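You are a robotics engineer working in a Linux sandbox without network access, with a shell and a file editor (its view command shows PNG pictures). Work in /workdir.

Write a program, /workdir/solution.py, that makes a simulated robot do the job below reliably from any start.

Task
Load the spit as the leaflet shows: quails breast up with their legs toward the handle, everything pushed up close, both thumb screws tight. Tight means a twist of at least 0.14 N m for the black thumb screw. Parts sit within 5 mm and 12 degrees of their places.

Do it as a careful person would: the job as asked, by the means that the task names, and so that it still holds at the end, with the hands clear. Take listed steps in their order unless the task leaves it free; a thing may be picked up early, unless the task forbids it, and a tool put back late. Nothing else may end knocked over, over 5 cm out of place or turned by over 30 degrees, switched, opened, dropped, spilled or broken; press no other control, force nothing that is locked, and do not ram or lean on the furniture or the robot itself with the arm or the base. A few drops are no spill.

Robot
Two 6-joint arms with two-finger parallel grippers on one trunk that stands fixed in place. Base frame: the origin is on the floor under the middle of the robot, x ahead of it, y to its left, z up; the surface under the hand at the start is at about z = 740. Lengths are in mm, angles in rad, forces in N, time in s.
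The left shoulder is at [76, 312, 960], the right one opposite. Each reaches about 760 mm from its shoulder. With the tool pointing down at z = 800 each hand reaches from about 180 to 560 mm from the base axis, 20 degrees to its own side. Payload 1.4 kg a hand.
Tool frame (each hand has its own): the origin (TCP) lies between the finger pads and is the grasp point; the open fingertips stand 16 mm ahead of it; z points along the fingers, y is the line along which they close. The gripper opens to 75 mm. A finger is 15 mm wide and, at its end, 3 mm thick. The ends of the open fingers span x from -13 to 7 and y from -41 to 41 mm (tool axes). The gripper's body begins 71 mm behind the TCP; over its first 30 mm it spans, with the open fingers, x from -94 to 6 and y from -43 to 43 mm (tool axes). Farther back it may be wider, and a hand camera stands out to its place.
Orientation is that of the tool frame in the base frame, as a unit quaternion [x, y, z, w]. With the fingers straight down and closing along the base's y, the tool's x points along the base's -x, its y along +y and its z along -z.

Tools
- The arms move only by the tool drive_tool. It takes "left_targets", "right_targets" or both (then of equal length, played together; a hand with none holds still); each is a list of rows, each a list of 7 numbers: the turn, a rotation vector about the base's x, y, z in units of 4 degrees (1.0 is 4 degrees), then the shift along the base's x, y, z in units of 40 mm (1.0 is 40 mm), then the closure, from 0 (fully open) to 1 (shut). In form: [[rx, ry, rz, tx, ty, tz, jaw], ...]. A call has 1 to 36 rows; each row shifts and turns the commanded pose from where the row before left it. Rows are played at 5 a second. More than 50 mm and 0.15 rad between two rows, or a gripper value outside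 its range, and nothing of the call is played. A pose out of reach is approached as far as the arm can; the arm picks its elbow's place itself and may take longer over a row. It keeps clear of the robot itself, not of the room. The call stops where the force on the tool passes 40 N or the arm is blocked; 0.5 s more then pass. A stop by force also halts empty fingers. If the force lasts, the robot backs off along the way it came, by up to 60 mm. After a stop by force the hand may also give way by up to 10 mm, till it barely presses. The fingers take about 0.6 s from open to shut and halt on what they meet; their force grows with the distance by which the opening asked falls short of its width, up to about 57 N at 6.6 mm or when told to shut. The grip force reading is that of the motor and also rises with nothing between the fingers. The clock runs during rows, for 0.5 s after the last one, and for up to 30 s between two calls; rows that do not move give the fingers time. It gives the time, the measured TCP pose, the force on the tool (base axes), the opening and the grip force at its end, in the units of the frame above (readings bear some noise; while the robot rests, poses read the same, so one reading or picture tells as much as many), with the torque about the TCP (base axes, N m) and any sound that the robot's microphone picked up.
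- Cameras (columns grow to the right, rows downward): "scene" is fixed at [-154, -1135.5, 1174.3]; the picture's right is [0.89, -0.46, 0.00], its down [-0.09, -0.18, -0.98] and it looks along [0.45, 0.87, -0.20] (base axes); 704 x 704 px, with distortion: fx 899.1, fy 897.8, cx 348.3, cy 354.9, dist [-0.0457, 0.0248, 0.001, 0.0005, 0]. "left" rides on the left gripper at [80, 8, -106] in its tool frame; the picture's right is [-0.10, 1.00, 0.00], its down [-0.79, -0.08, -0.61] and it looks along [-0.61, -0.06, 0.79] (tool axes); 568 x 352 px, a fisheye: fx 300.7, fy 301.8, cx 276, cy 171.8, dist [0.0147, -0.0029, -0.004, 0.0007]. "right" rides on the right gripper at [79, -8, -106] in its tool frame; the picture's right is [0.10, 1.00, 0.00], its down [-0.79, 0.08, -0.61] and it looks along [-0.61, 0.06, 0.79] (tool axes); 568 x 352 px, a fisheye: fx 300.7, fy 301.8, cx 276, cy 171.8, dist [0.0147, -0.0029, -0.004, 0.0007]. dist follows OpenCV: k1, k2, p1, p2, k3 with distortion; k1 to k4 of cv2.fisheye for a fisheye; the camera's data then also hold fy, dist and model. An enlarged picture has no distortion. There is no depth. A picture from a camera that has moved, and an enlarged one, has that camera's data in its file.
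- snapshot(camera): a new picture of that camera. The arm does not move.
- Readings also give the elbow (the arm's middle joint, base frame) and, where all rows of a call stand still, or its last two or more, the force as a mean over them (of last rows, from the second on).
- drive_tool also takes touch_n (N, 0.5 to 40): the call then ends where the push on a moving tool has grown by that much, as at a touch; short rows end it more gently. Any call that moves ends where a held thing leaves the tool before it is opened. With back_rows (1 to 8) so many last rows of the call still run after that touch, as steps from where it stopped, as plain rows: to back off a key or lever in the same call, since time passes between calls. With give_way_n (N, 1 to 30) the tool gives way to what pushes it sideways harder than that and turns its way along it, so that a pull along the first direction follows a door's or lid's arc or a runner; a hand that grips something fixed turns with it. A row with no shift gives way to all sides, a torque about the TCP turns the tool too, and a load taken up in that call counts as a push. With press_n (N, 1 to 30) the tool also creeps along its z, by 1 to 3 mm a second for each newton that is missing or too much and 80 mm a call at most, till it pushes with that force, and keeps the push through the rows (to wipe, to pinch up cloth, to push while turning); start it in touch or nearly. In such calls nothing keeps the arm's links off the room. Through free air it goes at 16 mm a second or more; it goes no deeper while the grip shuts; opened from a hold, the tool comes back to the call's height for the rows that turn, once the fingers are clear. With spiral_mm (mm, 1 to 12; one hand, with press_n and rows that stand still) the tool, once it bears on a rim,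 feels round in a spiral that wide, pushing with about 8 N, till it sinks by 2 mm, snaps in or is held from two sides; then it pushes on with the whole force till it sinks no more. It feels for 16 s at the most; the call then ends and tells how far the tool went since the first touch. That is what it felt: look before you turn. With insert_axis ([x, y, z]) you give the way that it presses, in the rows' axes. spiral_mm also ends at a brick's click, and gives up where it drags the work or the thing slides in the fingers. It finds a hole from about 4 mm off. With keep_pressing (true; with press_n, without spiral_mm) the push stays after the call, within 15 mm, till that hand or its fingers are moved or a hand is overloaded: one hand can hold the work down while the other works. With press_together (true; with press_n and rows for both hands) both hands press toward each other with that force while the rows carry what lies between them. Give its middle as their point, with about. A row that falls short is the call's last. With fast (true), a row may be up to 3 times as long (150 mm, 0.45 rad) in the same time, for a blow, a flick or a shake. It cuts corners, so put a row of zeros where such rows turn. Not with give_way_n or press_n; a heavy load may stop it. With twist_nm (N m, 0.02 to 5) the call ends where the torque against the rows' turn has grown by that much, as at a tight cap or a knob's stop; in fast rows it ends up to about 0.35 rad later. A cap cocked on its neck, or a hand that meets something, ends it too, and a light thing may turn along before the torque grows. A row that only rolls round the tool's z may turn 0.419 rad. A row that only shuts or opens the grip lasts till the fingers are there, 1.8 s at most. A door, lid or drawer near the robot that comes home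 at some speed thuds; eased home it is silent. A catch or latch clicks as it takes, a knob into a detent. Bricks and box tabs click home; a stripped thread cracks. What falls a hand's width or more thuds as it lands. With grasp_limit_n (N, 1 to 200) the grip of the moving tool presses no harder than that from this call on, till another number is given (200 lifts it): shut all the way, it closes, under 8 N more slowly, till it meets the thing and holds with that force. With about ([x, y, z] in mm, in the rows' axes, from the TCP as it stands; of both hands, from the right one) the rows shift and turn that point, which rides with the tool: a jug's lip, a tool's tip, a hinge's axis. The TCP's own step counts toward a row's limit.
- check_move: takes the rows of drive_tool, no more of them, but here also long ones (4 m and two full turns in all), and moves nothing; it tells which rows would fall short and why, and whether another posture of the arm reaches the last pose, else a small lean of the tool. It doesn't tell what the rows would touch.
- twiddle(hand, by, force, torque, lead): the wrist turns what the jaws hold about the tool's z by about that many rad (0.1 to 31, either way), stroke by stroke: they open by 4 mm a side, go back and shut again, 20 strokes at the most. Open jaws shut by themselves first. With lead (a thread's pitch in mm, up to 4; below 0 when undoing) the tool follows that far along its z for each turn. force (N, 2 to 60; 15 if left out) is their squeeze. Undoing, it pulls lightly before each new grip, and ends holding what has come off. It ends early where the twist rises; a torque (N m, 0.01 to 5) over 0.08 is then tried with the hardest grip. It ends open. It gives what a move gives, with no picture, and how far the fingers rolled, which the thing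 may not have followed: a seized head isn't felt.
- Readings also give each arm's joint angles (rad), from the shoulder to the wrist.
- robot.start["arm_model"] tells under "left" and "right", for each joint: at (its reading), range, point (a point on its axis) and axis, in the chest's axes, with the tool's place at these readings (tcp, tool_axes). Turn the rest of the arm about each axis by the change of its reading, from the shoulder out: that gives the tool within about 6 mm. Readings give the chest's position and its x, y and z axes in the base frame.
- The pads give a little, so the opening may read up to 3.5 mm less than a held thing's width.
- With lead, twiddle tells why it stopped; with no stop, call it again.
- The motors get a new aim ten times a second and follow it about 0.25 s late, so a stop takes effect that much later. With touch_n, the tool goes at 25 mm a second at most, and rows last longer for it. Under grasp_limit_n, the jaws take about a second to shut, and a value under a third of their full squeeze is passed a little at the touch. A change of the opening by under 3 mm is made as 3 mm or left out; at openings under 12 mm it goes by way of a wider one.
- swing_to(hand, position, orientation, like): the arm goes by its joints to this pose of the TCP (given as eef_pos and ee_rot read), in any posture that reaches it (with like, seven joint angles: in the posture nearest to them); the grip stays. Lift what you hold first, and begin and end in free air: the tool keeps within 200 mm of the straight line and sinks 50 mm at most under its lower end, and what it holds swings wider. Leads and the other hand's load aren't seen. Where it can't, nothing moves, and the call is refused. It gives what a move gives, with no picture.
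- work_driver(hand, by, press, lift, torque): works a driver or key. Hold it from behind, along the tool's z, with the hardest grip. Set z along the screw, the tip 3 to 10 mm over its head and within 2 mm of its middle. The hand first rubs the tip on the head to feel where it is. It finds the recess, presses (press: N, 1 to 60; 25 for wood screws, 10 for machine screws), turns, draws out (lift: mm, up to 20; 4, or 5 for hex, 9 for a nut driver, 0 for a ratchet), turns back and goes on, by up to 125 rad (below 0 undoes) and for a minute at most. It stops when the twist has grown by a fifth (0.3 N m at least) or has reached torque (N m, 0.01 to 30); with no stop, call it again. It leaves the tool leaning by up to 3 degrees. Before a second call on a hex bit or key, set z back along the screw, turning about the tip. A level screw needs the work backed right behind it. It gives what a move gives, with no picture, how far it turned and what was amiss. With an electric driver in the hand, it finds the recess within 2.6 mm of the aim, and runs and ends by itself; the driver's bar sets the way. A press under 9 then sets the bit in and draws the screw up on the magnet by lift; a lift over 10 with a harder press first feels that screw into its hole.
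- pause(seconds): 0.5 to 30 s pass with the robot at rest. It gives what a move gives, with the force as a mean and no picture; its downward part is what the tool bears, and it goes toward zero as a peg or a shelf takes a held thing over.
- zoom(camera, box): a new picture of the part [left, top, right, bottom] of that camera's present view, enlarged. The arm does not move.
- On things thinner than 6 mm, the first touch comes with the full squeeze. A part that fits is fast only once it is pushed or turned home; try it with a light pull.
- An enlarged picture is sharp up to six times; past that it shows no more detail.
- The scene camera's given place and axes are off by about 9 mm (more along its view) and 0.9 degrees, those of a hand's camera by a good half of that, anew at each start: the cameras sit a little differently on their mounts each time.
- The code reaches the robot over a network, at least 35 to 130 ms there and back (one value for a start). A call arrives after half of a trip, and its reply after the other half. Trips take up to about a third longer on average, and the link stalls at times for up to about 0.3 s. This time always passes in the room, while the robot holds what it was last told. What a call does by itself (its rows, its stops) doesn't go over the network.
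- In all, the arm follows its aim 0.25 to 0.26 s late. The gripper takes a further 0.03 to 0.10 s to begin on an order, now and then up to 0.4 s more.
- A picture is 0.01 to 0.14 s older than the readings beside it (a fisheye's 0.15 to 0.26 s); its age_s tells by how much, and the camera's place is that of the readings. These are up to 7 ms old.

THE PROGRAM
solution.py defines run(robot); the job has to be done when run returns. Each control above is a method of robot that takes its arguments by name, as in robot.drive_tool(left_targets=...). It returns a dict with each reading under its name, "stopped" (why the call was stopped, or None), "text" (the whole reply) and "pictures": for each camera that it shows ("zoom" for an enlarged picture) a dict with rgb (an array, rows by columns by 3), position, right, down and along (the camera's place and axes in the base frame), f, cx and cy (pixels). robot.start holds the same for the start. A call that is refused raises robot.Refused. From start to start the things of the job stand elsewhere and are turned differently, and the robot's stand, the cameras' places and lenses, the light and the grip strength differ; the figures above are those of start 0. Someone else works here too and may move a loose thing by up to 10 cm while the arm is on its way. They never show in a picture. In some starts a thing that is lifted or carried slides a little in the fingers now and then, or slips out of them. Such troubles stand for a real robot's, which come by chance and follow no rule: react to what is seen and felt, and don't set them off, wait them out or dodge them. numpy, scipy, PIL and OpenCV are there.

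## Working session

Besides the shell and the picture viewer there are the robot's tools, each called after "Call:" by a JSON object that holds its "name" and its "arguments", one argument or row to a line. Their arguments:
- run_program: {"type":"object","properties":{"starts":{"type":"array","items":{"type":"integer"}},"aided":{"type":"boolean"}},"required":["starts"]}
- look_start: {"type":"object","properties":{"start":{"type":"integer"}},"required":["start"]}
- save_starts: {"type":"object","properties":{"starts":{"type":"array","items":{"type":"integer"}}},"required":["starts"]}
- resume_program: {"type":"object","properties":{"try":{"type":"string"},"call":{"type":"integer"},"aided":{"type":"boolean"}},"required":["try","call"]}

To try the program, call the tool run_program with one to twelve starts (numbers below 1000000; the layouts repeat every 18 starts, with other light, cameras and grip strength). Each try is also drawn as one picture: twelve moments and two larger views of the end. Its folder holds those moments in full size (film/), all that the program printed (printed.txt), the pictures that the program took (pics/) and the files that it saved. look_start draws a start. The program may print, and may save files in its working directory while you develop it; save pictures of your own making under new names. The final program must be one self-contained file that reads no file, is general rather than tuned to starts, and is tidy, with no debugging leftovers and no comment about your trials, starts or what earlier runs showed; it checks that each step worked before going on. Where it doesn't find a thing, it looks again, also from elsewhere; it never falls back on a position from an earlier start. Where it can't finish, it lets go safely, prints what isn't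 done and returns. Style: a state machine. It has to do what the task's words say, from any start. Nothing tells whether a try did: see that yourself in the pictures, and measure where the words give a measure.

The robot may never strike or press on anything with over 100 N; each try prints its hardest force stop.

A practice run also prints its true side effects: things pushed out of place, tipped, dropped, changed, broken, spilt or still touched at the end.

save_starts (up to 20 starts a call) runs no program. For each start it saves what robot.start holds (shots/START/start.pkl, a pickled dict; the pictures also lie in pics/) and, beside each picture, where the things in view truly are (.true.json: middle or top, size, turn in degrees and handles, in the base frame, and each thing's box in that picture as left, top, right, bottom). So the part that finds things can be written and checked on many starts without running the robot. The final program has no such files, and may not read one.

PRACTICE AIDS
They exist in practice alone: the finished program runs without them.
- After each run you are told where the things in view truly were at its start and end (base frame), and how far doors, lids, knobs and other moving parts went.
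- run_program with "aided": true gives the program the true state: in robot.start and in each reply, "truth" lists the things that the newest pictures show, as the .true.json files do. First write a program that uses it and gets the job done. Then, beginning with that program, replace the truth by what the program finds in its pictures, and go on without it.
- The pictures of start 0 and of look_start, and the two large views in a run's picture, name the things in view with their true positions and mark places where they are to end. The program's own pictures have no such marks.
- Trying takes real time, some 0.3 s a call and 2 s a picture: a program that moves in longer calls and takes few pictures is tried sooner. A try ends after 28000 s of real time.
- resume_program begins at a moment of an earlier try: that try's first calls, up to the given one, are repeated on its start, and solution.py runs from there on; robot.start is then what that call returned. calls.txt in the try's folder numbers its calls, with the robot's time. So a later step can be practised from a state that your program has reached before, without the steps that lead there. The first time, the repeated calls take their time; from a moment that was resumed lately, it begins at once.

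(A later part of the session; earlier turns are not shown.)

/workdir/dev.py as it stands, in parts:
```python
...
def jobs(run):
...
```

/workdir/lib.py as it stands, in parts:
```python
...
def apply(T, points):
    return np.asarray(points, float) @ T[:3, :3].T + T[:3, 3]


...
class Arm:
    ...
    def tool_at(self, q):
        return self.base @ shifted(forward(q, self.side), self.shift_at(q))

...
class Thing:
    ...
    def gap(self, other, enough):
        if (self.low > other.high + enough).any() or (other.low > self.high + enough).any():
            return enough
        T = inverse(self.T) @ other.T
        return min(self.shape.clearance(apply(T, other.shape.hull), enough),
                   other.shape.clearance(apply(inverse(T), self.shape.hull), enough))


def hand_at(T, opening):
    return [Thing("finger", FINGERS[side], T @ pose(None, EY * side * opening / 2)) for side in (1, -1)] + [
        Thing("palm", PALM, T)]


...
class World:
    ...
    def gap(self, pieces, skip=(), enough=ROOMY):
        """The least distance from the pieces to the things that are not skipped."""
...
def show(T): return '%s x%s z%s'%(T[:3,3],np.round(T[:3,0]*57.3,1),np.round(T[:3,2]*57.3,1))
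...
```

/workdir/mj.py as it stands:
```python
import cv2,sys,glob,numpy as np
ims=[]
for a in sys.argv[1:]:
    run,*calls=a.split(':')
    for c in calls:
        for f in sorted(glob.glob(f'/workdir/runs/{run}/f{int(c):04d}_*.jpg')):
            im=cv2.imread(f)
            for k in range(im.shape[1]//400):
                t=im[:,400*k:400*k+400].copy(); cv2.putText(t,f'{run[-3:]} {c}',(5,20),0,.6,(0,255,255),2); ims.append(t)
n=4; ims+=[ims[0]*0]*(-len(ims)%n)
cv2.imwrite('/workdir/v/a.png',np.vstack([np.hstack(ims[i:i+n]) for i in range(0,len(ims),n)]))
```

```bash
cd /workdir && cat > t53.py <<'EOF'
from dev import *
run,a,b=sys.argv[1],int(sys.argv[2]),int(sys.argv[3])
J=jobs(run); j=J[max(c for c in J if c<=a)][0]
print('rod',show(j.rod.T))
for l in open(f'runs/{run}/lag.txt'):
    w=l.split(); c=int(w[0])
    if a<=c<=b:
        x=np.array(w[5:-2],float).reshape(-1,6); arm=j.arms[0 if w[1]=='1' else 1]
        T=arm.tool_at(x[5]); G=arm.tool_at(x[4])
        print(c,w[4],w[-2:],'tip',apply(T,(0,0,16)),'z',T[:3,2]*57.3,'y',T[:3,1]*57.3,'goal',apply(G,(0,0,16)),'low %.0f'%min(p.low[2] for p in hand_at(T,0)),'rodgap %.1f'%min(p.gap(j.rod,50.) for p in hand_at(T,0)))
EOF
timeout 100 python3 t53.py 049_start13 165 196
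```

```text
rod [589.7 342.6 821.4] x[ -0.3 -57.3  -0.5] z[-0.  -0.5 57.3]
169 51 ['travel', 'go'] tip [621.5 141.  776.3] z [ 49.5 -23.6 -16.7] y [18.4  0.2 54.3] goal [621.5 139.  773.5] low 760 rodgap 4.7
170 1 ['settle', 'g'] tip [621.3 138.6 772.1] z [ 49.  -24.  -17.6] y [19.4 -0.1 53.9] goal [621.3 139.2 773.7] low 757 rodgap 6.6
171 1 ['settle', 'g'] tip [621.  138.7 771. ] z [ 48.9 -24.  -17.7] y [19.5 -0.  53.9] goal [621.8 138.5 773.4] low 756 rodgap 7.0
172 1 ['settle', 'g'] tip [621.7 138.5 773.1] z [ 49.1 -24.  -17.3] y [19.   0.  54.1] goal [621.8 138.5 773.4] low 758 rodgap 5.9
173 2 ['slide', 'g'] tip [621.5 139.3 769.1] z [ 49.2 -23.8 -17.2] y [18.8 -0.3 54.1] goal [621.5 139.  768.2] low 754 rodgap 8.5
174 2 ['slide', 'g'] tip [621.  138.4 763.3] z [ 49.2 -23.9 -17.2] y [18.8 -0.1 54.1] goal [621.4 139.  764.1] low 748 rodgap 11.7
175 1 ['slide', 'g'] tip [622.  138.4 762.3] z [ 49.3 -23.8 -17. ] y [18.6 -0.  54.2] goal [621.5 139.  760.5] low 746 rodgap 12.4
176 1 ['slide', 'g'] tip [621.8 138.4 761.7] z [ 49.4 -23.9 -16.4] y [18.1  0.1 54.4] goal [621.5 139.  760.5] low 745 rodgap 13.8
178 6 ['glide', 'glide_toward'] tip [599.8 149.6 775.5] z [ 49.8 -23.9 -15.4] y [17.1  0.4 54.7] goal [598.3 150.7 775. ] low 757 rodgap 17.7
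180 32 ['travel', 'close_views'] tip [589.1 149.  769.2] z [ 48.  -25.4 -18.1] y [20.1 -0.3 53.7] goal [594.5 154.3 854.4] low 755 rodgap 23.7
182 29 ['travel', 'close_views'] tip [589.  148.7 769.9] z [ 47.7 -25.9 -18.4] y [20.4 -0.4 53.5] goal [594.5 154.3 854.4] low 757 rodgap 23.3
184 29 ['travel', 'close_views'] tip [588.5 149.3 769.4] z [ 47.4 -26.1 -18.8] y [20.9 -0.5 53.3] goal [594.5 154.3 854.4] low 757 rodgap 23.3
187 6 ['glide', 'glide_toward'] tip [588.3 149.6 769.8] z [ 47.1 -26.7 -18.8] y [20.9 -0.7 53.4] goal [563.6 162.8 779.1] low 757 rodgap 23.2
190 24 ['travel', 'close_views'] tip [587.2 149.1 768.8] z [ 46.8 -26.9 -19.3] y [21.4 -0.8 53.1] goal [584.5 195.7 835.9] low 757 rodgap 22.9
192 21 ['travel', 'close_views'] tip [586.9 148.6 769.4] z [ 46.5 -27.3 -19.5] y [21.7 -0.9 53. ] goal [584.5 195.7 835.9] low 758 rodgap 22.0
194 21 ['travel', 'close_views'] tip [587.1 148.7 770.3] z [ 46.2 -27.6 -19.7] y [22.  -0.9 52.9] goal [584.5 195.7 835.9] low 759 rodgap 21.2
```

```bash
cd /workdir && grep -n "handle\|socket\|TROUBLE" runs/049_start17/log.txt | grep -v "fit_at_spot\|CHECK\|identify\|fit_on_rod" | cut -c1-190 | cut -d: -f2- | head -90
```

```text
 192 TROUBLE Missing the end fork is not where it was ['_run_module_as_main', '_run_code', '<module>', 'clear', 'transfer', 'observe']
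 218 TROUBLE Trouble the fingers did not get hold of the end fork ['clear', 'transfer', 'lift', 'take', 'failure']
 259 TROUBLE Missing the end fork is not where it was ['_run_module_as_main', '_run_code', '<module>', 'clear', 'transfer', 'observe']
 311   observe handle 0.67 [625.5 -147.1 757.7] y101.3 r[0.6 -1.2 1.2] d[-0.3 4.3 4.3] TRUE [634, -146, 753] y101 t0
 311   socket []
 314   socket [72.8 15.4]
 326 TROUBLE Trouble the fingers do not touch the handle ['<module>', 'clear', 'transfer', 'drag', 'failure']
 339   observe handle 0.71 [628.9 -146.2 754.2] y101.3 r[-0.3 -0.3 -0.0] d[0.2 -3.4 -0.8] TRUE [633, -146, 753] y101 t0
 339   socket []
 342   socket [48.5 29.8]
 349   observe handle 0.65 [624.5 -147.5 759.2] y101.5 r[0.6 -0.1 0.2] d[-0.4 4.5 5.6] TRUE [633, -146, 753] y101 t0
 349   socket []
 352   socket [74.7 34.2]
 360 TROUBLE Trouble the fingers do not touch the handle ['<module>', 'clear', 'transfer', 'drag', 'failure']
 373   observe handle 0.64 [627.6 -144.4 753.5] y102.4 r[0.4 0.3 0.9] d[2.4 -3.6 -2.2] TRUE [632, -144, 753] y102 t0
 373   socket []
 376   socket [68.7 34.7]
 383   observe handle 0.70 [623.9 -144.5 758.1] y102.7 r[-0.5 -0.3 0.3] d[0.7 3.7 4.7] TRUE [632, -144, 753] y102 t0
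 383   socket []
 386   socket [74.7 30.7]
 396 TROUBLE Trouble the fingers do not touch the handle ['<module>', 'clear', 'transfer', 'drag', 'failure']
 411   observe handle 0.68 [627.3 -143.8 754.0] y104.5 r[-0.1 0.2 1.7] d[-0.0 -3.5 -1.2] TRUE [632, -143, 753] y105 t0
 411   socket []
 414   socket [74.0 29.5]
 421   observe handle 0.61 [626.2 -143.6 752.4] y104.6 r[1.0 0.4 0.1] d[0.4 0.9 -1.2] TRUE [632, -143, 753] y105 t0
 421   socket []
 424   socket [74.5 28.9]
 441   dragged handle left [606.5 -106.1 774.7] x[0.0 -57.3 0.0] z[53.2 0.0 -21.3] [-62.6 64.6 0.0] [579.8 -68.4 753.3]
 448   observe handle 0.16 [591.6 -78.4 758.5] y97.6 r[5.9 6.8 0.2] d[-12.7 -5.2 -8.9] TRUE [622, -144, 753] y101 t45
 448 TROUBLE Missing the handle is not where it was ['_run_module_as_main', '_run_code', '<module>', 'clear', 'transfer', 'observe']
 454   observe handle 0.71 [617.8 -142.9 755.4] y100.7 r[-2.1 -0.2 -3.9] d[2.8 8.1 2.3] TRUE [622, -144, 753] y101 t45
 454   socket []
 457   socket [25.6 52.0]
 464   observe handle 0.68 [617.1 -149.5 757.6] y100.4 r[1.4 -0.1 -0.3] d[-6.4 3.8 1.2] TRUE [622, -144, 753] y101 t45
 464   socket []
 467   socket [47.1 24.8]
 481   dragged handle right [603.1 -131.4 776.1] x[11.6 -56.0 -3.7] z[53.4 12.2 -17.0] [-41.8 43.1 0.0] [593.6 -109.6 753.3]
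 488   observe handle 0.28 [584.6 -107.8 757.5] y100.2 r[3.3 -0.2 -0.1] d[3.4 8.5 4.2] TRUE [581, -109, 753] y100 t90
 488   socket [43.5 13.0]
 491   socket [51.3 31.0]
 498   observe handle 0.80 [574.1 -108.5 757.4] y100.2 r[0.7 -0.8 0.3] d[1.1 1.9 4.2] TRUE [581, -109, 753] y100 t90
 498   socket []
 501   socket [63.9 10.6]
 517   dragged handle right [568.8 -109.3 783.6] x[-0.0 57.3 -0.0] z[28.0 -0.0 -50.0] [-21.7 -3.9 0.0] [558.6 -114.1 753.3]
 524   observe handle 0.62 [567.8 -111.7 753.6] y99.9 r[0.5 0.8 -0.7] d[0.5 -6.9 -6.5] TRUE [571, -111, 753] y100 t135
 524   socket []
 527   socket [52.5 32.7]
 534   observe handle 0.84 [564.4 -111.1 757.2] y100.1 r[-0.0 -0.8 -0.6] d[1.2 -0.3 4.9] TRUE [571, -111, 753] y100 t135
 534   socket []
 537   socket [55.5 8.9]
 541   take handle 0.79 [565.7 -114.4 754.8] y99.9 r[-0.4 0.4 0.2] d[-3.5 -0.5 -0.5] TRUE [571, -111, 753] y100 t135
 547 TROUBLE Trouble the fingers did not get hold of the handle ['clear', 'transfer', 'lift', 'take', 'failure']
 559   observe handle 0.24 [563.8 -103.2 757.3] y99.5 r[6.5 0.5 -0.2] d[7.9 -2.1 1.1] TRUE [598, -104, 753] y99 t90
 559   socket []
 562   socket [34.9 31.7]
 570   observe handle 0.68 [592.6 -103.9 755.1] y99.6 r[0.4 -0.4 0.1] d[0.1 -0.9 1.2] TRUE [598, -104, 753] y99 t90
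 570   socket []
 573   socket [66.6 11.2]
 587   dragged handle right [583.2 -104.6 778.1] x[-0.0 57.3 -0.0] z[48.8 0.0 -30.0] [-21.7 -3.7 0.0] [579.1 -108.9 753.3]
 594   observe handle 0.72 [585.2 -104.8 757.8] y99.8 r[-0.0 -0.5 -1.1] d[3.0 -8.0 -1.6] TRUE [591, -106, 753] y99 t135
 594   socket []
 597   socket [50.4 8.3]
 717 TROUBLE Missing the bearing is not seen on the rod ['_run_module_as_main', '_run_code', '<module>', 'inspect', 'measure_on_rod']
 724 TROUBLE Missing the bearing is not seen on the rod ['_run_code', '<module>', 'recover', 'seek_on_rod', 'measure_on_rod']
 730 TROUBLE Missing the bearing is not seen on the rod ['_run_code', '<module>', 'recover', 'seek_on_rod', 'measure_on_rod']
 736 TROUBLE Missing the bearing is not seen on the rod ['_run_code', '<module>', 'recover', 'seek_on_rod', 'measure_on_rod']
1443 STATE clear handle
1443 STATE fetch handle
1449   observe handle 0.44 [588.4 -102.8 749.5] y99.9 r[1.9 -0.3 -0.2] d[1.2 1.5 -6.4] TRUE [591, -106, 753] y99 t135
1449   socket []
1452   socket [34.4 32.9]
1452   best_mount inf handle [581.5 -105.8 755.2]
1463 TROUBLE Trouble the fingers do not touch the handle ['<module>', 'fetch', 'transfer', 'drag', 'failure']
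1463 STATE recover handle
1476   observe handle 0.69 [586.5 -105.3 752.3] y99.2 r[2.1 -0.1 -0.4] d[-0.4 -5.6 1.5] TRUE [591, -105, 753] y99 t135
1476   socket []
1479   socket [38.4 29.4]
1480 STATE clear handle
1480 STATE fetch handle
1486   observe handle 0.60 [587.7 -107.3 748.7] y99.1 r[0.3 -0.1 -0.1] d[-2.1 -3.7 -2.2] TRUE [591, -105, 753] y99 t135
1486   socket []
1489   socket [39.9 32.6]
1489   best_mount inf handle [587.7 -107.3 751.5]
1503   dragged handle right [577.5 -108.0 773.4] x[-0.0 57.3 -0.0] z[53.2 0.0 -21.3] [-62.6 64.6 0.0] [552.7 -44.4 753.3]
1510   observe handle 0.25 [550.3 -45.7 750.5] y99.3 r[-4.0 0.1 0.1] d[-0.9 3.8 -0.2] TRUE [536, -46, 753] y99 t135
1510   socket [9.0 49.8]
1510   best_mount inf handle [531.0 -45.9 754.4]
1514   take handle 0.87 [532.1 -49.3 754.4] y98.8 r[0.5 -0.0 -0.7] d[-3.5 -0.4 0.4] TRUE [536, -46, 753] y99 t135
1521   took right handle 26.1 [0.2 10.7 5.7] x[-56.7 -7.6 -4.0] z[8.6 -50.0 -26.6]
1529   let_go handle [251.7 -183.9 -62.6] x[0.1 57.3 0.4] z[48.1 -0.3 31.2]
```

```bash
cd /workdir && for d in runs/04[6-9]_*; do grep -B1 "dragged\|do not touch" $d/log.txt | grep -v "^--" | paste - - | awk -v d=$d '{print d,$0}' | sed 's/runs.//; s/r\[[^]]*\]//; s/\[.<module.*//' | cut -c1-200; done
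```

```text
046_start1  277   slide left 7.3/11.0  d[2.6 -3.8 -0.0] 0.0	 281   dragged end fork left [334.1 35.4 781.9] x[-6.6 56.4 -7.5] z[43.0 0.0 -37.8] [-32.2 -13.7 0.0] [308.5 26.6 754.3]
046_start12  223   slide left 10.0/11.0  d[0.1 -2.2 0.6] 0.0	 227   dragged double fork left [620.0 13.5 774.6] x[-15.0 49.6 -24.4] z[48.8 0.0 -30.0] [-35.0 -0.0 -0.0] [598.7 18.3 750.1]
046_start13  126   slide left 11.7/11.0  d[-0.8 -0.4 0.0] 0.0	 130   dragged double fork left [591.4 131.1 765.1] x[4.8 55.1 -14.8] z[47.3 -12.1 -30.0] [-82.7 35.5 0.0] [534.1 177.8 751.3]
046_start13  374   slide left 13.4/11.0  d[-0.7 0.1 0.0] 0.0	 378   dragged end fork left [595.3 131.6 764.9] x[4.8 55.1 -14.8] z[47.3 -12.1 -30.0] [-35.0 0.2 0.0] [591.8 150.0 751.1]
046_start13  393   slide left 11.2/11.0  d[-0.5 0.4 0.0] 0.0	 397   dragged end fork left [579.6 145.2 780.1] x[-5.2 56.4 -8.5] z[48.8 0.0 -30.0] [-35.0 0.2 0.0] [554.4 146.5 747.2]
046_start17  132   slide left 8.5/11.0  d[1.1 0.2 0.1] 0.0	 136   dragged end fork left [591.8 -2.9 780.4] x[3.7 56.4 9.2] z[53.2 0.0 -21.3] [-90.0 -0.0 0.0] [511.4 3.4 749.8]
046_start17  149   slide right 10.1/11.0  d[1.1 0.3 0.0] 0.0	 153   dragged handle right [630.7 -192.6 779.3] x[-50.1 25.9 9.9] z[21.1 48.8 -21.3] [-32.6 -83.9 0.0] [594.7 -225.0 756.6]
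046_start17  396   slide left 7.8/11.0  d[1.3 0.7 0.0] 0.0	 400   dragged end fork left [585.8 -1.1 781.7] x[7.4 55.1 -13.8] z[51.8 -12.3 -21.3] [-90.0 -0.0 0.0] [498.7 3.7 750.4]
046_start9  127   slide right 12.2/11.0  d[-1.4 0.7 0.0] 0.0	 131   dragged double fork right [549.8 2.8 761.5] x[13.3 -51.5 -21.4] z[42.8 23.5 -30.0] [-62.6 -64.7 0.0] [516.3 -40.7 747.1]
047_start27  433   slide left 10.6/13.0  d[1.5 1.0 -0.7] 0.5	 437   dragged double fork left [574.7 5.9 778.5] x[-54.1 0.0 -18.9] z[17.4 -21.9 -50.0] [-4.3 59.8 -0.0] [572.4 54.1 750.1]
047_start3  368   slide right 11.1/13.0  d[0.5 1.2 -0.1] 0.0	 372   dragged bearing right [517.9 37.0 780.7] x[-15.0 -55.1 -4.6] z[51.8 -12.3 -21.3] [-83.1 34.5 0.0] [443.2 66.5 755.6]
047_start3  397   slide right 11.9/13.0  d[0.1 0.9 0.1] 0.0	 397 TROUBLE Trouble the fingers do not touch the bearing 
047_start3  428   slide left 11.8/13.0  d[0.9 -1.0 -0.1] 0.0	 428 TROUBLE Trouble the fingers do not touch the bearing 
047_start3  458   slide right 11.0/13.0  d[0.3 1.5 0.3] 0.0	 462   dragged bearing right [516.9 33.5 782.8] x[5.2 -56.4 8.5] z[48.8 -0.0 -30.0] [-83.1 34.5 0.0] [439.2 62.0 755.3]
047_start3  486   slide right 12.0/13.0  d[-0.1 1.3 -0.2] 0.0	 486 TROUBLE Trouble the fingers do not touch the bearing 
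047_start3  517   slide right 11.5/13.0  d[0.9 0.7 0.0] 0.0	 521   dragged bearing right [516.7 30.0 783.5] x[4.8 -55.1 -14.8] z[47.3 12.1 -30.0] [-83.1 34.5 0.0] [435.6 58.7 755.1]
047_start3  545   slide left 11.7/13.0  d[0.5 -1.5 0.2] 0.0	 545 TROUBLE Trouble the fingers do not touch the bearing 
047_start3  573   slide left 10.8/13.0  d[1.8 -1.4 0.8] 0.0	 577   dragged bearing left [515.7 33.6 784.1] x[-15.0 -49.6 -24.4] z[48.8 -0.0 -30.0] [-83.1 34.5 0.0] [430.3 77.0 754.8]
047_start3  601   slide left 11.2/13.0  d[0.3 -0.9 -0.1] 0.0	 605   dragged bearing left [515.1 33.5 784.6] x[-15.0 -49.6 -24.4] z[48.8 -0.0 -30.0] [-83.1 34.5 0.0] [430.6 75.9 755.4]
047_start3  628   slide left 11.6/13.0  d[1.2 -0.8 0.1] 0.0	 628 TROUBLE Trouble the fingers do not touch the bearing 
047_start3  658   slide right 11.8/13.0  d[0.5 0.5 0.1] 0.0	 658 TROUBLE Trouble the fingers do not touch the bearing 
047_start3  688   slide left 10.5/13.0  d[0.8 -2.1 -0.0] 0.0	 692   dragged bearing left [513.1 33.7 784.4] x[-15.0 49.6 -24.4] z[48.8 0.0 -30.0] [-83.1 34.5 0.0] [430.5 75.3 755.1]
048_start13  508   slide left 9.6/13.0  d[1.3 -0.5 -0.1] 0.0	 512   dragged double fork left [607.2 142.8 771.3] x[21.8 52.1 -9.8] z[47.5 -23.9 -21.3] [-90.0 0.3 0.0] [534.7 140.4 750.4]
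048_start14  190   slide left 7.6/13.0  d[1.8 -1.9 0.6] 0.0	 194   dragged end fork left [613.9 7.5 778.2] x[-0.0 57.3 -0.0] z[55.9 -0.0 -12.5] [-90.0 0.5 0.0] [539.1 12.6 750.7]
048_start14  226   slide left 9.1/13.0  d[-0.2 -0.1 0.2] 0.0	 230   dragged end fork left [613.2 7.0 778.7] x[-0.0 57.3 -0.0] z[55.9 -0.0 -12.5] [-90.0 0.5 0.0] [542.5 9.5 751.1]
048_start14  298   slide left 10.7/13.0  d[1.7 0.1 1.0] 0.0	 302   dragged double fork left [616.3 103.0 771.2] x[-0.0 57.3 -0.0] z[54.7 0.0 -17.0] [-90.0 0.5 0.0] [545.4 106.7 752.5]
048_start17  356   slide left 8.3/13.0  d[1.2 -1.0 0.0] 0.0	 360   dragged end fork left [592.6 -4.3 777.0] x[-0.0 57.3 -0.0] z[55.9 -0.0 -12.5] [-90.0 0.1 0.0] [513.9 -3.3 749.4]
048_start27  259   slide left 11.4/13.0  d[0.8 -1.1 0.2] 0.0	 263   dragged double fork left [561.1 -10.7 769.2] x[-0.0 57.3 -0.0] z[54.7 0.0 -17.0] [-2.5 -34.9 -0.0] [571.9 -36.9 750.5]
049_start13  176   slide left 11.8/13.0  d[0.3 -0.6 0.0] 0.0	 176 TROUBLE Trouble the fingers do not touch the double fork 
049_start13  274   slide left 8.6/13.0  d[2.4 -0.2 1.0] 0.0	 278   dragged double fork left [604.9 142.0 769.7] x[-0.0 57.3 -0.0] z[53.2 0.0 -21.3] [-62.4 64.9 -0.0] [559.9 203.8 749.8]
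049_start14  190   slide left 9.2/13.0  d[1.8 -0.6 0.3] 0.0	 194   dragged end fork left [614.8 7.8 778.4] x[-0.0 57.3 -0.0] z[55.9 -0.0 -12.5] [-90.0 0.5 0.0] [544.4 9.2 750.8]
049_start14  265   slide left 10.6/13.0  d[1.6 0.7 0.7] 0.0	 269   dragged double fork left [623.6 103.3 770.4] x[-0.0 57.3 -0.0] z[54.7 0.0 -17.0] [-90.0 0.5 0.0] [546.9 107.0 751.7]
049_start14 1177   slide right 9.4/13.0  d[0.5 -0.0 1.2] 0.0	1181   dragged handle right [686.1 -382.2 784.4] x[15.5 54.5 8.6] z[28.0 -0.0 -50.0] [-18.5 11.9 0.0] [671.8 -378.4 753.3]
049_start17  180   slide left 9.3/13.0  d[1.3 -1.7 0.2] 0.0	 184   dragged end fork left [591.4 -3.3 780.4] x[-0.0 57.3 -0.0] z[53.2 0.0 -21.3] [-90.0 0.1 0.0] [506.1 2.8 750.5]
049_start17  248   slide left 9.4/13.0  d[0.8 -1.1 0.7] 0.0	 252   dragged end fork left [589.3 -4.8 780.5] x[-0.0 57.3 -0.0] z[53.2 0.0 -21.3] [-90.0 0.1 0.0] [503.7 1.5 750.7]
049_start17  326   slide left 11.6/13.0  d[2.0 0.7 0.6] 0.0	 326 TROUBLE Trouble the fingers do not touch the handle 
049_start17  360   slide left 12.3/13.0  d[0.7 -0.4 0.0] 0.0	 360 TROUBLE Trouble the fingers do not touch the handle 
049_start17  396   slide left 12.7/13.0  d[0.7 0.2 0.6] 0.0	 396 TROUBLE Trouble the fingers do not touch the handle 
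049_start17  437   slide left 9.9/13.0  d[0.7 -0.6 0.4] 0.0	 441   dragged handle left [606.5 -106.1 774.7] x[0.0 -57.3 0.0] z[53.2 0.0 -21.3] [-62.6 64.6 0.0] [579.8 -68.4 753.3]
049_start17  477   slide right 10.5/13.0  d[1.2 1.2 0.3] 0.0	 481   dragged handle right [603.1 -131.4 776.1] x[11.6 -56.0 -3.7] z[53.4 12.2 -17.0] [-41.8 43.1 0.0] [593.6 -109.6 753.3]
049_start17  513   slide right 9.0/13.0  d[2.5 -0.3 0.0] 0.0	 517   dragged handle right [568.8 -109.3 783.6] x[-0.0 57.3 -0.0] z[28.0 -0.0 -50.0] [-21.7 -3.9 0.0] [558.6 -114.1 753.3]
049_start17  583   slide right 9.0/13.0  d[1.2 1.2 0.2] 0.0	 587   dragged handle right [583.2 -104.6 778.1] x[-0.0 57.3 -0.0] z[48.8 0.0 -30.0] [-21.7 -3.7 0.0] [579.1 -108.9 753.3]
049_start17 1463   slide left 12.6/13.0  d[0.4 -0.4 0.4] 0.0	1463 TROUBLE Trouble the fingers do not touch the handle 
049_start17 1499   slide right 6.3/13.0  d[3.1 1.4 0.2] 0.0	1503   dragged handle right [577.5 -108.0 773.4] x[-0.0 57.3 -0.0] z[53.2 0.0 -21.3] [-62.6 64.6 0.0] [552.7 -44.4 753.3]
```

```bash
cd /workdir && for s in 17 0 4 7 3 8 15 1 14; do grep "TROUBLE" runs/049_start$s/log.txt | sed "s/'_run_module_as_main', //; s/'_run_code', //; s/'<module>', //" | awk -v s=$s '{print s":",$0}' | cut -c1-150; done | grep -v "^17: *[1-5][0-9][0-9] "; ./S 049 17 690 760 170 "STATE\|settle"
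```

```text
17:  717 TROUBLE Missing the bearing is not seen on the rod ['inspect', 'measure_on_rod']
17:  724 TROUBLE Missing the bearing is not seen on the rod ['recover', 'seek_on_rod', 'measure_on_rod']
17:  730 TROUBLE Missing the bearing is not seen on the rod ['recover', 'seek_on_rod', 'measure_on_rod']
17:  736 TROUBLE Missing the bearing is not seen on the rod ['recover', 'seek_on_rod', 'measure_on_rod']
17: 1463 TROUBLE Trouble the fingers do not touch the handle ['fetch', 'transfer', 'drag', 'failure']
0: 1227 TROUBLE Trouble the end fork does not go onto the rod ['mount', 'thread']
4:  904 TROUBLE Missing the quail is not seen on the rod ['inspect', 'measure_on_rod']
4:  929 TROUBLE Missing the double fork is not where it was ['fetch', 'transfer', 'lift', 'take']
4:  952 TROUBLE Missing the double fork is not where it was ['fetch', 'transfer', 'lift', 'take']
4: 1377 TROUBLE Missing the end fork has slipped out of the left hand ['fetch', 'transfer', 'put_down', 'go', 'travel', 'followed', 'follow']
4: 1862 TROUBLE Missing the screw does not stand in its boss ['turn_screw', 'measure_screw']
7:  799 TROUBLE Missing the quail is not seen on the rod ['inspect', 'measure_on_rod']
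7:  815 TROUBLE Missing the quail is not seen on the rod ['inspect', 'measure_on_rod']
7:  933 TROUBLE Missing the end fork has slipped out of the left hand ['fetch', 'transfer', 'put_down', 'go', 'travel', 'followed', 'follow']
7:  947 TROUBLE Missing the end fork is not where it was ['recover', 'observe']
3:  233 TROUBLE Missing the double fork is not where it was ['clear', 'transfer', 'lift', 'take']
3:  257 TROUBLE Missing the double fork is not where it was ['clear', 'transfer', 'lift', 'take']
3:  289 TROUBLE Missing the double fork has slipped out of the left hand ['clear', 'transfer', 'lift', 'withdraw', 'glide_toward', 'glide', 'followed'
3:  365 TROUBLE Missing the bearing has slipped out of the right hand ['mount', 'thread', 'go', 'travel', 'followed', 'follow']
3:  379 TROUBLE Missing the bearing is not where it was ['recover', 'observe']
3:  741 TROUBLE Missing the double fork is not seen on the rod ['inspect', 'measure_on_rod']
3:  956 TROUBLE Missing the double fork is not seen on the rod ['inspect', 'measure_on_rod']
3: 1169 TROUBLE Missing the handle is not where it was ['fetch', 'observe']
3: 1179 TROUBLE Missing the handle is not where it was ['recover', 'observe']
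3: 1201 TROUBLE Trouble the right hand finds no place to look from ['fetch', 'observe', 'check_socket', 'close_views', 'viewpoint']
8:  660 TROUBLE Missing the quail is not seen on the rod ['inspect', 'measure_on_rod']
8: 1577 TROUBLE Missing the screw does not stand in its boss ['turn_screw', 'measure_screw']
8: 1587 TROUBLE Missing the screw does not stand in its boss ['recover', 'measure_screw']
8: 1642 TROUBLE Missing the screw does not stand in its boss ['search', 'measure_screw']
15:  874 TROUBLE Trouble the fingers do not get round the end fork ['fetch', 'transfer', 'lift', 'take', 'failure']
15:  922 TROUBLE Missing the end fork is not where it was ['fetch', 'transfer', 'observe']
15:  922 TROUBLE Missing the end fork is not where it was put ['fetch', 'transfer']
15:  932 TROUBLE Missing the end fork is not where it was ['recover', 'observe']
1:  194 TROUBLE Trouble the fingers did not get hold of the bearing ['fetch', 'lift', 'take', 'failure']
1:  207 TROUBLE Missing the bearing is not where it was ['recover', 'observe']
 690   slide right 18.7/17.0 r[0.1 -0.0 0.2] d[0.0 -0.0 -0.1] 23.8
 693   slide right 202.8/200.0 r[0.2 0.3 0.4] d[-0.2 -0.0 -1.6] 23.8
 693   let_go bearing [211.2 -0.4 -1.7] x[57.3 0.4 -0.2] z[0.2 0.3 57.3]
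 696   best_reach right [18.7 -21.1 9.8] x[0.0 -28.5 -49.7] z[-12.5 48.5 -27.8] from 219 to 3 goal 3 0.1s
 708   slide right 216.8/216.2 r[0.2 -0.1 -0.2] d[0.9 0.0 2.1] 0.0
 717 TROUBLE Missing the bearing is not seen on the rod 'inspect', 'measure_on_rod']
 724 TROUBLE Missing the bearing is not seen on the rod ['_run_code', '<module>', 'recover', 'seek_on_rod', 'measure_on_rod']
 730 TROUBLE Missing the bearing is not seen on the rod ['_run_code', '<module>', 'recover', 'seek_on_rod', 'measure_on_rod']
 736 TROUBLE Missing the bearing is not seen on the rod ['_run_code', '<module>', 'recover', 'seek_on_rod', 'measure_on_rod']
 742   on rod bearing [161.9 0.0 -0.2] x[57.2 -3.2 -0.3] z[0.3 -0.8 57.3] roll 1 TRUE [590, 30, 819] y87 t0
 749   on rod bearing [162.0 -0.1 -0.1] x[57.2 -3.0 -0.4] z[0.4 -1.0 57.3] roll 1 TRUE [590, 30, 819] y87 t0
 750   best_reach left [18.7 -19.6 13.0] x[0.0 -35.6 -44.9] z[-12.5 43.8 -34.8] from 170 to 3 goal 3 0.1s
```

```bash
cd /workdir && ./S 049 0 1180 1228 150 "STATE"; echo; ./S 049 4 890 912 150 "STATE"; grep -E "^ 904|^ 911" runs/049_start4/log.txt | grep fit_on | cut -c1-150;  ./S 049 4 920 955 150 "STATE"; ./S 049 4 1846 1875 150 "STATE\|boss"; echo; grep -E "^ (799|806|815|822)" runs/049_start7/log.txt | grep fit_on | cut -c1-150; echo; grep -E "^ (741|748|956|963)" runs/049_start3/log.txt | grep fit_on | cut -c1-150;  grep -E "^ (660|667)" runs/049_start8/log.txt | grep fit_on | cut -c1-150
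```

```text
1183   slide right 9.9/17.0 r[-1.3 0.6 -0.7] d[0.1 -1.4 0.6] 21.6
1190   slide right 10.2/17.0 r[-1.7 0.0 -0.3] d[1.1 -1.6 -1.9] 21.6
1191   slide right 24.5/24.9 r[-0.3 0.8 0.3] d[-2.7 -0.0 -2.1] 21.6
1194   check_hold end fork 0.66 [531.8 -129.1 814.1] y90.3 r[1.1 0.6 0.0] d[-0.2 -0.7 -1.0] TRUE [531, -111, 820] y90 t4
1199   settle miss 6.1 r[-0.6 0.5 -0.1] d[-3.6 -2.5 -4.7] thread
1206   slide right 11.3/32.0 r[-1.9 1.4 -0.8] d[-6.4 -1.1 -4.1] 21.6
1209   slide right 11.7/9.3 r[-0.3 0.5 0.1] d[-1.9 -0.0 -0.0] 21.6
1212   check_hold end fork 0.75 [528.1 -125.8 813.6] y90.5 r[1.2 -0.5 -0.3] d[-0.2 -0.6 1.0] TRUE [527, -108, 820] y90 t3
1217   settle miss 11.1 r[-0.6 1.6 0.1] d[-7.0 -3.0 -8.2] thread
1224   slide right 10.1/32.0 r[-2.0 1.9 -0.7] d[-7.0 -1.3 -7.3] 21.6
1227   slide right 25.6/7.9 r[-1.9 -2.5 -2.2] d[10.6 0.1 15.6] 21.6
1227 TROUBLE Trouble the end fork does not go onto the rod 'mount', 'thread']

 890   let_go quail [202.1 0.6 -0.4] x[57.3 -0.1 0.3] z[-0.3 0.0 57.3]
 891     before TRUE [490, 189, 825] y-88 t2 rod [485.9 390.8 822.8] [484.7 188.7 821.6]
 896     after TRUE [490, 189, 824] y-88 t1
 904 TROUBLE Missing the quail is not seen on the rod 'inspect', 'measure_on_rod']
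 911   on rod quail [203.8 0.8 -4.2] x[57.2 2.4 0.6] z[-0.5 -3.4 57.2] roll 3 TRUE [490, 189, 824] y-88 t1
 904   fit_on_rod quail 0.38 [484.5 188.7 817.6] y-88.6 r[4.1 0.3 1.7] d[-0.4 -0.1 -2.5] TRUE [490, 189, 824] y-88 t1
 911   fit_on_rod quail 0.49 [485.4 187.1 817.4] y-88.0 r[3.4 -0.6 2.4] d[1.2 0.8 -2.7] TRUE [490, 189, 824] y-88 t1
 925   observe double fork 0.63 [539.0 229.4 753.0] y-176.7 r[0.6 -0.2 0.0] d[-1.7 0.3 2.7] TRUE [541, 231, 751] y-177 t0
 925   transfer left c1.6 [-0.5 -0.0 9.7] x[56.6 0.0 -9.1] z[-9.1 0.3 -56.6] to [330.0 -25.0 751.0] x[28.7 49.6 0.0] z[0.0 0.0 57.3] 0.1s
 929   take double fork 0.38 [539.0 227.3 751.9] y-175.2 r[-0.0 0.0 1.5] d[0.1 2.1 0.0] TRUE [541, 231, 751] y-177 t0
 929 TROUBLE Missing the double fork is not where it was ['<module>', 'fetch', 'transfer', 'lift', 'take']
 941   observe double fork 0.56 [537.4 230.8 753.2] y-176.6 r[-0.2 -0.6 0.1] d[1.5 -1.4 1.4] TRUE [541, 231, 751] y-177 t0
 948   observe double fork 0.62 [537.0 230.7 753.4] y-176.9 r[-0.1 -0.3 -0.2] d[0.4 0.0 1.5] TRUE [541, 231, 751] y-177 t0
 948   transfer left c1.5 [-0.3 -0.1 9.7] x[56.4 0.0 -9.9] z[-9.9 0.6 -56.4] to [330.0 -25.0 751.0] x[28.7 49.6 0.0] z[0.0 0.0 57.3] 0.1s
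 952   take double fork 0.18 [538.0 232.6 752.2] y-172.0 r[0.1 -0.2 4.9] d[-1.1 -1.9 0.2] TRUE [541, 231, 751] y-177 t0
 952 TROUBLE Missing the double fork is not where it was ['<module>', 'fetch', 'transfer', 'lift', 'take']
1847   check_hold screw 0.67 [483.2 21.2 869.3] y-137.9 r[0.0 -0.0 0.1] d[-0.0 -0.0 -0.1] TRUE [490, 21, 857] y87 t1
1847   let_go screw [369.4 -0.4 48.8] x[0.6 -0.2 -57.3] z[-40.4 -40.6 -0.2]
1862   measure_screw screw 0.41 [486.0 22.8 873.1] y113.8 r[-0.0 -0.8 -0.5] d[-2.3 -2.9 -0.1] TRUE [490, 21, 857] y87 t0
1862   measure_screw screw 0.42 [486.0 22.8 873.1] y112.1 r[-0.0 -0.8 -0.5] d[-2.3 -2.9 -0.1] TRUE [490, 21, 857] y87 t0
1872   measure_screw screw 0.65 [484.5 21.8 870.5] y-8.9 r[0.0 0.4 -0.7] d[0.3 -1.2 0.2] TRUE [490, 21, 857] y87 t0
1872   measure_screw end fork 0.57 [485.1 22.4 818.4] y89.3 r[0.7 0.0 1.6] d[0.6 -1.3 -2.2] TRUE [490, 39, 824] y90 t0
1872   sunk 2.8 [484.5 21.8 870.5] x[0.7 -0.1 -57.3] z[-40.4 40.7 -0.6] [485.1 22.4 818.4] x[0.7 57.3 0.2] z[-1.2 -0.2 57.3] TRUE [490, 21, 857] y87 t

 799   fit_on_rod quail 0.39 [538.2 -11.3 820.7] y-90.3 r[-2.6 -0.4 -0.2] d[-2.6 4.3 1.4] TRUE [538, -13, 824] y-91 t0
 815   fit_on_rod quail 0.40 [537.4 -11.9 821.7] y-89.4 r[-0.0 0.1 0.7] d[-2.4 2.7 2.8] TRUE [538, -13, 824] y-91 t0

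 741   fit_on_rod double fork 0.44 [535.7 92.9 819.8] y89.8 r[-0.6 -0.1 -0.7] d[-5.9 0.2 -0.2] TRUE [539, 93, 819] y90 t0
 748   fit_on_rod double fork 0.74 [535.6 92.3 819.8] y89.9 r[0.0 -0.1 -0.6] d[-6.5 0.3 -0.2] TRUE [539, 93, 819] y90 t0
 956   fit_on_rod double fork 0.42 [536.8 -13.8 819.7] y-91.0 r[-0.1 0.1 -1.4] d[4.5 0.0 -0.0] TRUE [540, -15, 819] y89 t0
 660   fit_on_rod quail 0.42 [539.5 98.9 818.2] y-81.8 r[-21.7 0.4 8.7] d[-3.1 2.6 -0.0] TRUE [545, 100, 824] y-82 t14
 667   fit_on_rod quail 0.46 [543.3 98.6 818.3] y-88.8 r[-29.7 0.4 1.6] d[-2.8 6.5 0.0] TRUE [550, 99, 821] y-89 t29
```

```bash
cd /workdir && ./S 049 8 1520 1680 150 "STATE\|find_boss\|not black" | head -50
```

```text
1523   boss [533.8 -23.2 839.7] tip [539.1 -26.7 856.1] tool [531.5 -20.3 893.0]
1524   check_hold screw 0.79 [539.2 -26.4 890.1] y-62.9 r[-0.2 0.1 0.1] d[0.0 -0.3 -0.0] TRUE [543, -28, 877] y150 t1
1536   slide left 5.1/8.5 r[-0.2 -0.4 -0.2] d[-0.1 -1.9 0.8] 23.5
1541   slide left 1.4/4.7 r[-0.2 -0.6 -0.2] d[2.1 -0.4 0.7] 23.5
1543   check_hold screw 0.77 [535.8 -25.6 871.8] y-28.3 r[-0.2 -0.1 0.1] d[0.0 -0.0 -0.0] TRUE [541, -27, 861] y150 t2
1543   boss [534.8 -27.1 838.2] tip [536.3 -25.9 837.8] tool [528.1 -19.4 874.7]
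1556   slide left 4.2/8.5 r[0.0 0.1 0.1] d[-1.0 0.4 -0.1] 23.5
1560   slide left 8.0/4.6 r[0.3 0.5 0.0] d[-2.4 1.5 1.2] 23.5
1562   check_hold screw 0.77 [529.3 -20.2 864.7] y161.1 r[-0.2 -0.1 0.1] d[-0.1 0.0 -0.2] TRUE [534, -20, 852] y151 t1
1562   boss [536.0 -30.1 839.2] tip [528.8 -20.0 830.7] tool [521.4 -14.0 867.7]
1562   let_go screw [359.5 -7.2 45.1] x[-0.2 -0.8 -57.3] z[-40.0 -41.0 0.7]
1577   measure_screw screw 0.22 [520.9 -17.4 859.1] y-141.1 r[-0.0 0.7 0.8] d[5.8 4.0 7.9] TRUE [385, 118, 753] y-171 t90
1577   measure_screw screw 0.18 [536.1 -29.1 866.4] y-46.4 r[-0.0 2.8 -0.3] d[-1.8 1.7 -11.0] TRUE [385, 118, 753] y-171 t90
1577 TROUBLE Missing the screw does not stand in its boss 'turn_screw', 'measure_screw']
1587   measure_screw screw 0.19 [537.7 -14.3 860.9] y158.4 r[0.0 -0.3 0.1] d[3.8 -10.0 -1.9] TRUE [385, 118, 753] y-171 t90
1587   measure_screw screw 0.20 [537.0 -14.2 861.7] y5.9 r[0.0 1.6 -1.4] d[3.0 -9.5 -1.3] TRUE [385, 118, 753] y-171 t90
1587 TROUBLE Missing the screw does not stand in its boss 'recover', 'measure_screw']
1602   identify 3 [574.0 100.0] 1 0.00 screw [573.0 93.5 762.7] x[49.4 29.1 0.3] z[-0.3 -0.2 57.3] TRUE [385, 118, 753] y-171 t90
1602   identify 3 [574.0 34.0] 1 0.00 screw [582.0 31.4 758.2] x[55.4 14.8 0.2] z[-0.2 -0.0 57.3] TRUE [385, 118, 753] y-171 t90
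1602   identify 3 [582.0 12.0] 1 0.00 screw [574.7 29.7 765.1] x[57.3 0.3 0.3] z[-0.3 -0.0 57.3] TRUE [385, 118, 753] y-171 t90
1602   identify 3 [602.0 2.0] 1 0.22 screw [610.1 6.2 754.8] x[40.1 -40.9 -0.6] z[0.5 -0.5 57.3] TRUE [385, 118, 753] y-171 t90
1602   identify 3 [574.0 56.0] 1 0.00 screw [585.9 45.9 756.2] x[40.5 40.6 -0.1] z[0.1 0.1 57.3] TRUE [385, 118, 753] y-171 t90
1613   identify 3 [602.0 2.0] 1 0.00 screw [613.4 0.4 765.0] x[15.1 -55.3 -0.3] z[0.1 -0.3 57.3] TRUE [385, 118, 753] y-171 t90
1622   identify 3 [574.0 100.0] 1 0.00 screw [570.4 103.6 748.9] x[57.3 1.6 -0.5] z[0.5 0.0 57.3] TRUE [385, 118, 753] y-171 t90
1631   identify 3 [574.0 34.0] 1 0.00 screw [569.3 30.8 760.4] x[57.3 -1.3 0.3] z[-0.3 0.0 57.3] TRUE [385, 118, 753] y-171 t90
1642   measure_screw screw 0.22 [535.9 -29.4 867.3] y116.6 r[0.0 -0.1 -0.1] d[0.9 3.3 0.1] TRUE [385, 118, 753] y-171 t90
1642   measure_screw screw 0.22 [535.9 -29.4 867.3] y116.6 r[0.0 -0.1 -0.1] d[0.9 3.3 0.1] TRUE [385, 118, 753] y-171 t90
1642 TROUBLE Missing the screw does not stand in its boss 'search', 'measure_screw']
```

```bash
cd /workdir && ./S 049 0 1125 1182 150 "STATE"; ./S 049 0 1228 1330 150 "STATE\|observe" | head -30; python3 mj.py 049_start4:904:929:952:1862 049_start7:799 049_start3:741:233
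```

```text
1127   observe end fork 0.71 [469.4 -127.3 750.8] y29.7 r[-0.3 -0.4 -0.3] d[0.9 1.9 -0.2] TRUE [487, -118, 756] y30 t0
1131   take end fork 0.70 [470.3 -128.4 751.7] y29.8 r[0.1 0.1 0.1] d[0.3 -1.4 0.7] TRUE [487, -118, 756] y30 t0
1137   took right end fork 21.6 [-0.0 13.9 19.3] x[-0.0 49.1 -29.5] z[0.0 -29.5 -49.1]
1140   check_hold end fork 0.59 [466.0 -131.4 768.3] y30.5 r[-0.1 0.9 0.5] d[-0.0 -1.0 0.9] TRUE [482, -119, 774] y30 t1
1145   check_hold end fork 0.63 [534.4 -128.2 819.5] y90.3 r[0.7 0.8 -0.1] d[0.3 0.3 0.3] TRUE [535, -111, 827] y90 t0
1154   slide right 24.6/32.0 r[-0.2 -0.4 -0.6] d[2.6 -0.5 -0.4] 21.6
1161   slide right 10.5/17.0 r[-0.4 -0.4 -0.6] d[0.4 -1.6 0.1] 21.6
1167   slide right 10.2/17.0 r[-0.6 -0.4 -0.6] d[1.2 -1.2 0.5] 21.6
1175   slide right 10.4/17.0 r[-0.8 -0.1 -0.5] d[1.3 -0.9 -0.1] 21.6
1231   settle miss 5.4 r[-0.4 0.6 0.0] d[-4.0 -2.0 -2.9] put_down
1237   slide right 17.5/19.0 r[0.4 -0.7 0.0] d[2.8 1.9 0.0] 21.6
1237   let_go end fork [469.1 -62.2 -71.3] x[-28.8 49.6 -0.5] z[2.3 2.0 57.2]
1262   take end fork 0.70 [471.8 -125.5 751.6] y28.0 r[-0.2 0.2 -1.9] d[1.2 -1.6 0.8] TRUE [489, -115, 756] y30 t0
1269   took right end fork 21.6 [-0.0 13.9 19.3] x[-0.0 49.1 -29.5] z[0.0 -29.5 -49.1]
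1272   check_hold end fork 0.67 [471.7 -126.7 773.9] y27.6 r[0.2 -0.1 -0.2] d[-0.2 -0.0 -2.2] TRUE [488, -116, 779] y28 t0
1277   check_hold end fork 0.61 [535.6 -130.0 818.0] y91.0 r[-1.5 0.6 0.8] d[-0.1 -0.5 -0.6] TRUE [536, -112, 824] y90 t1
1283   slide right 31.4/32.0 r[0.2 -0.3 -0.5] d[2.2 -0.0 -2.7] 21.6
1287   slide right 16.4/16.0 r[0.2 -0.4 -0.1] d[1.9 -0.6 -1.8] 21.6
1288   slide right 16.5/17.2 r[-0.1 -0.5 -0.2] d[0.9 0.0 0.1] 21.6
1291   slide right 18.7/19.0 r[-0.2 -0.0 0.0] d[-0.2 -0.0 -0.0] 21.6
1291   let_go end fork [379.4 -0.2 -0.0] x[-57.3 -0.6 -1.0] z[-1.0 -0.0 57.3]
1294   best_reach right [17.7 -13.7 19.0] x[-0.0 -49.1 -29.5] z[-12.5 28.7 -48.0] from 388 to 358 goal 358 0.0s
1304   slide right 24.8/29.6 r[-0.8 0.1 -0.3] d[0.9 -1.8 -2.1] 0.0
1315   on rod quail [312.7 0.7 -3.7] x[57.3 -0.8 0.4] z[-0.4 -0.0 57.3] roll 0 TRUE [539, 31, 824] y-91 t0
1315   on rod end fork [367.7 -0.0 -0.1] x[-57.3 0.4 -0.2] z[-0.2 -1.3 57.3] roll -1 TRUE [540, -10, 824] y89 t0
1324   socket []
1327   socket []
```

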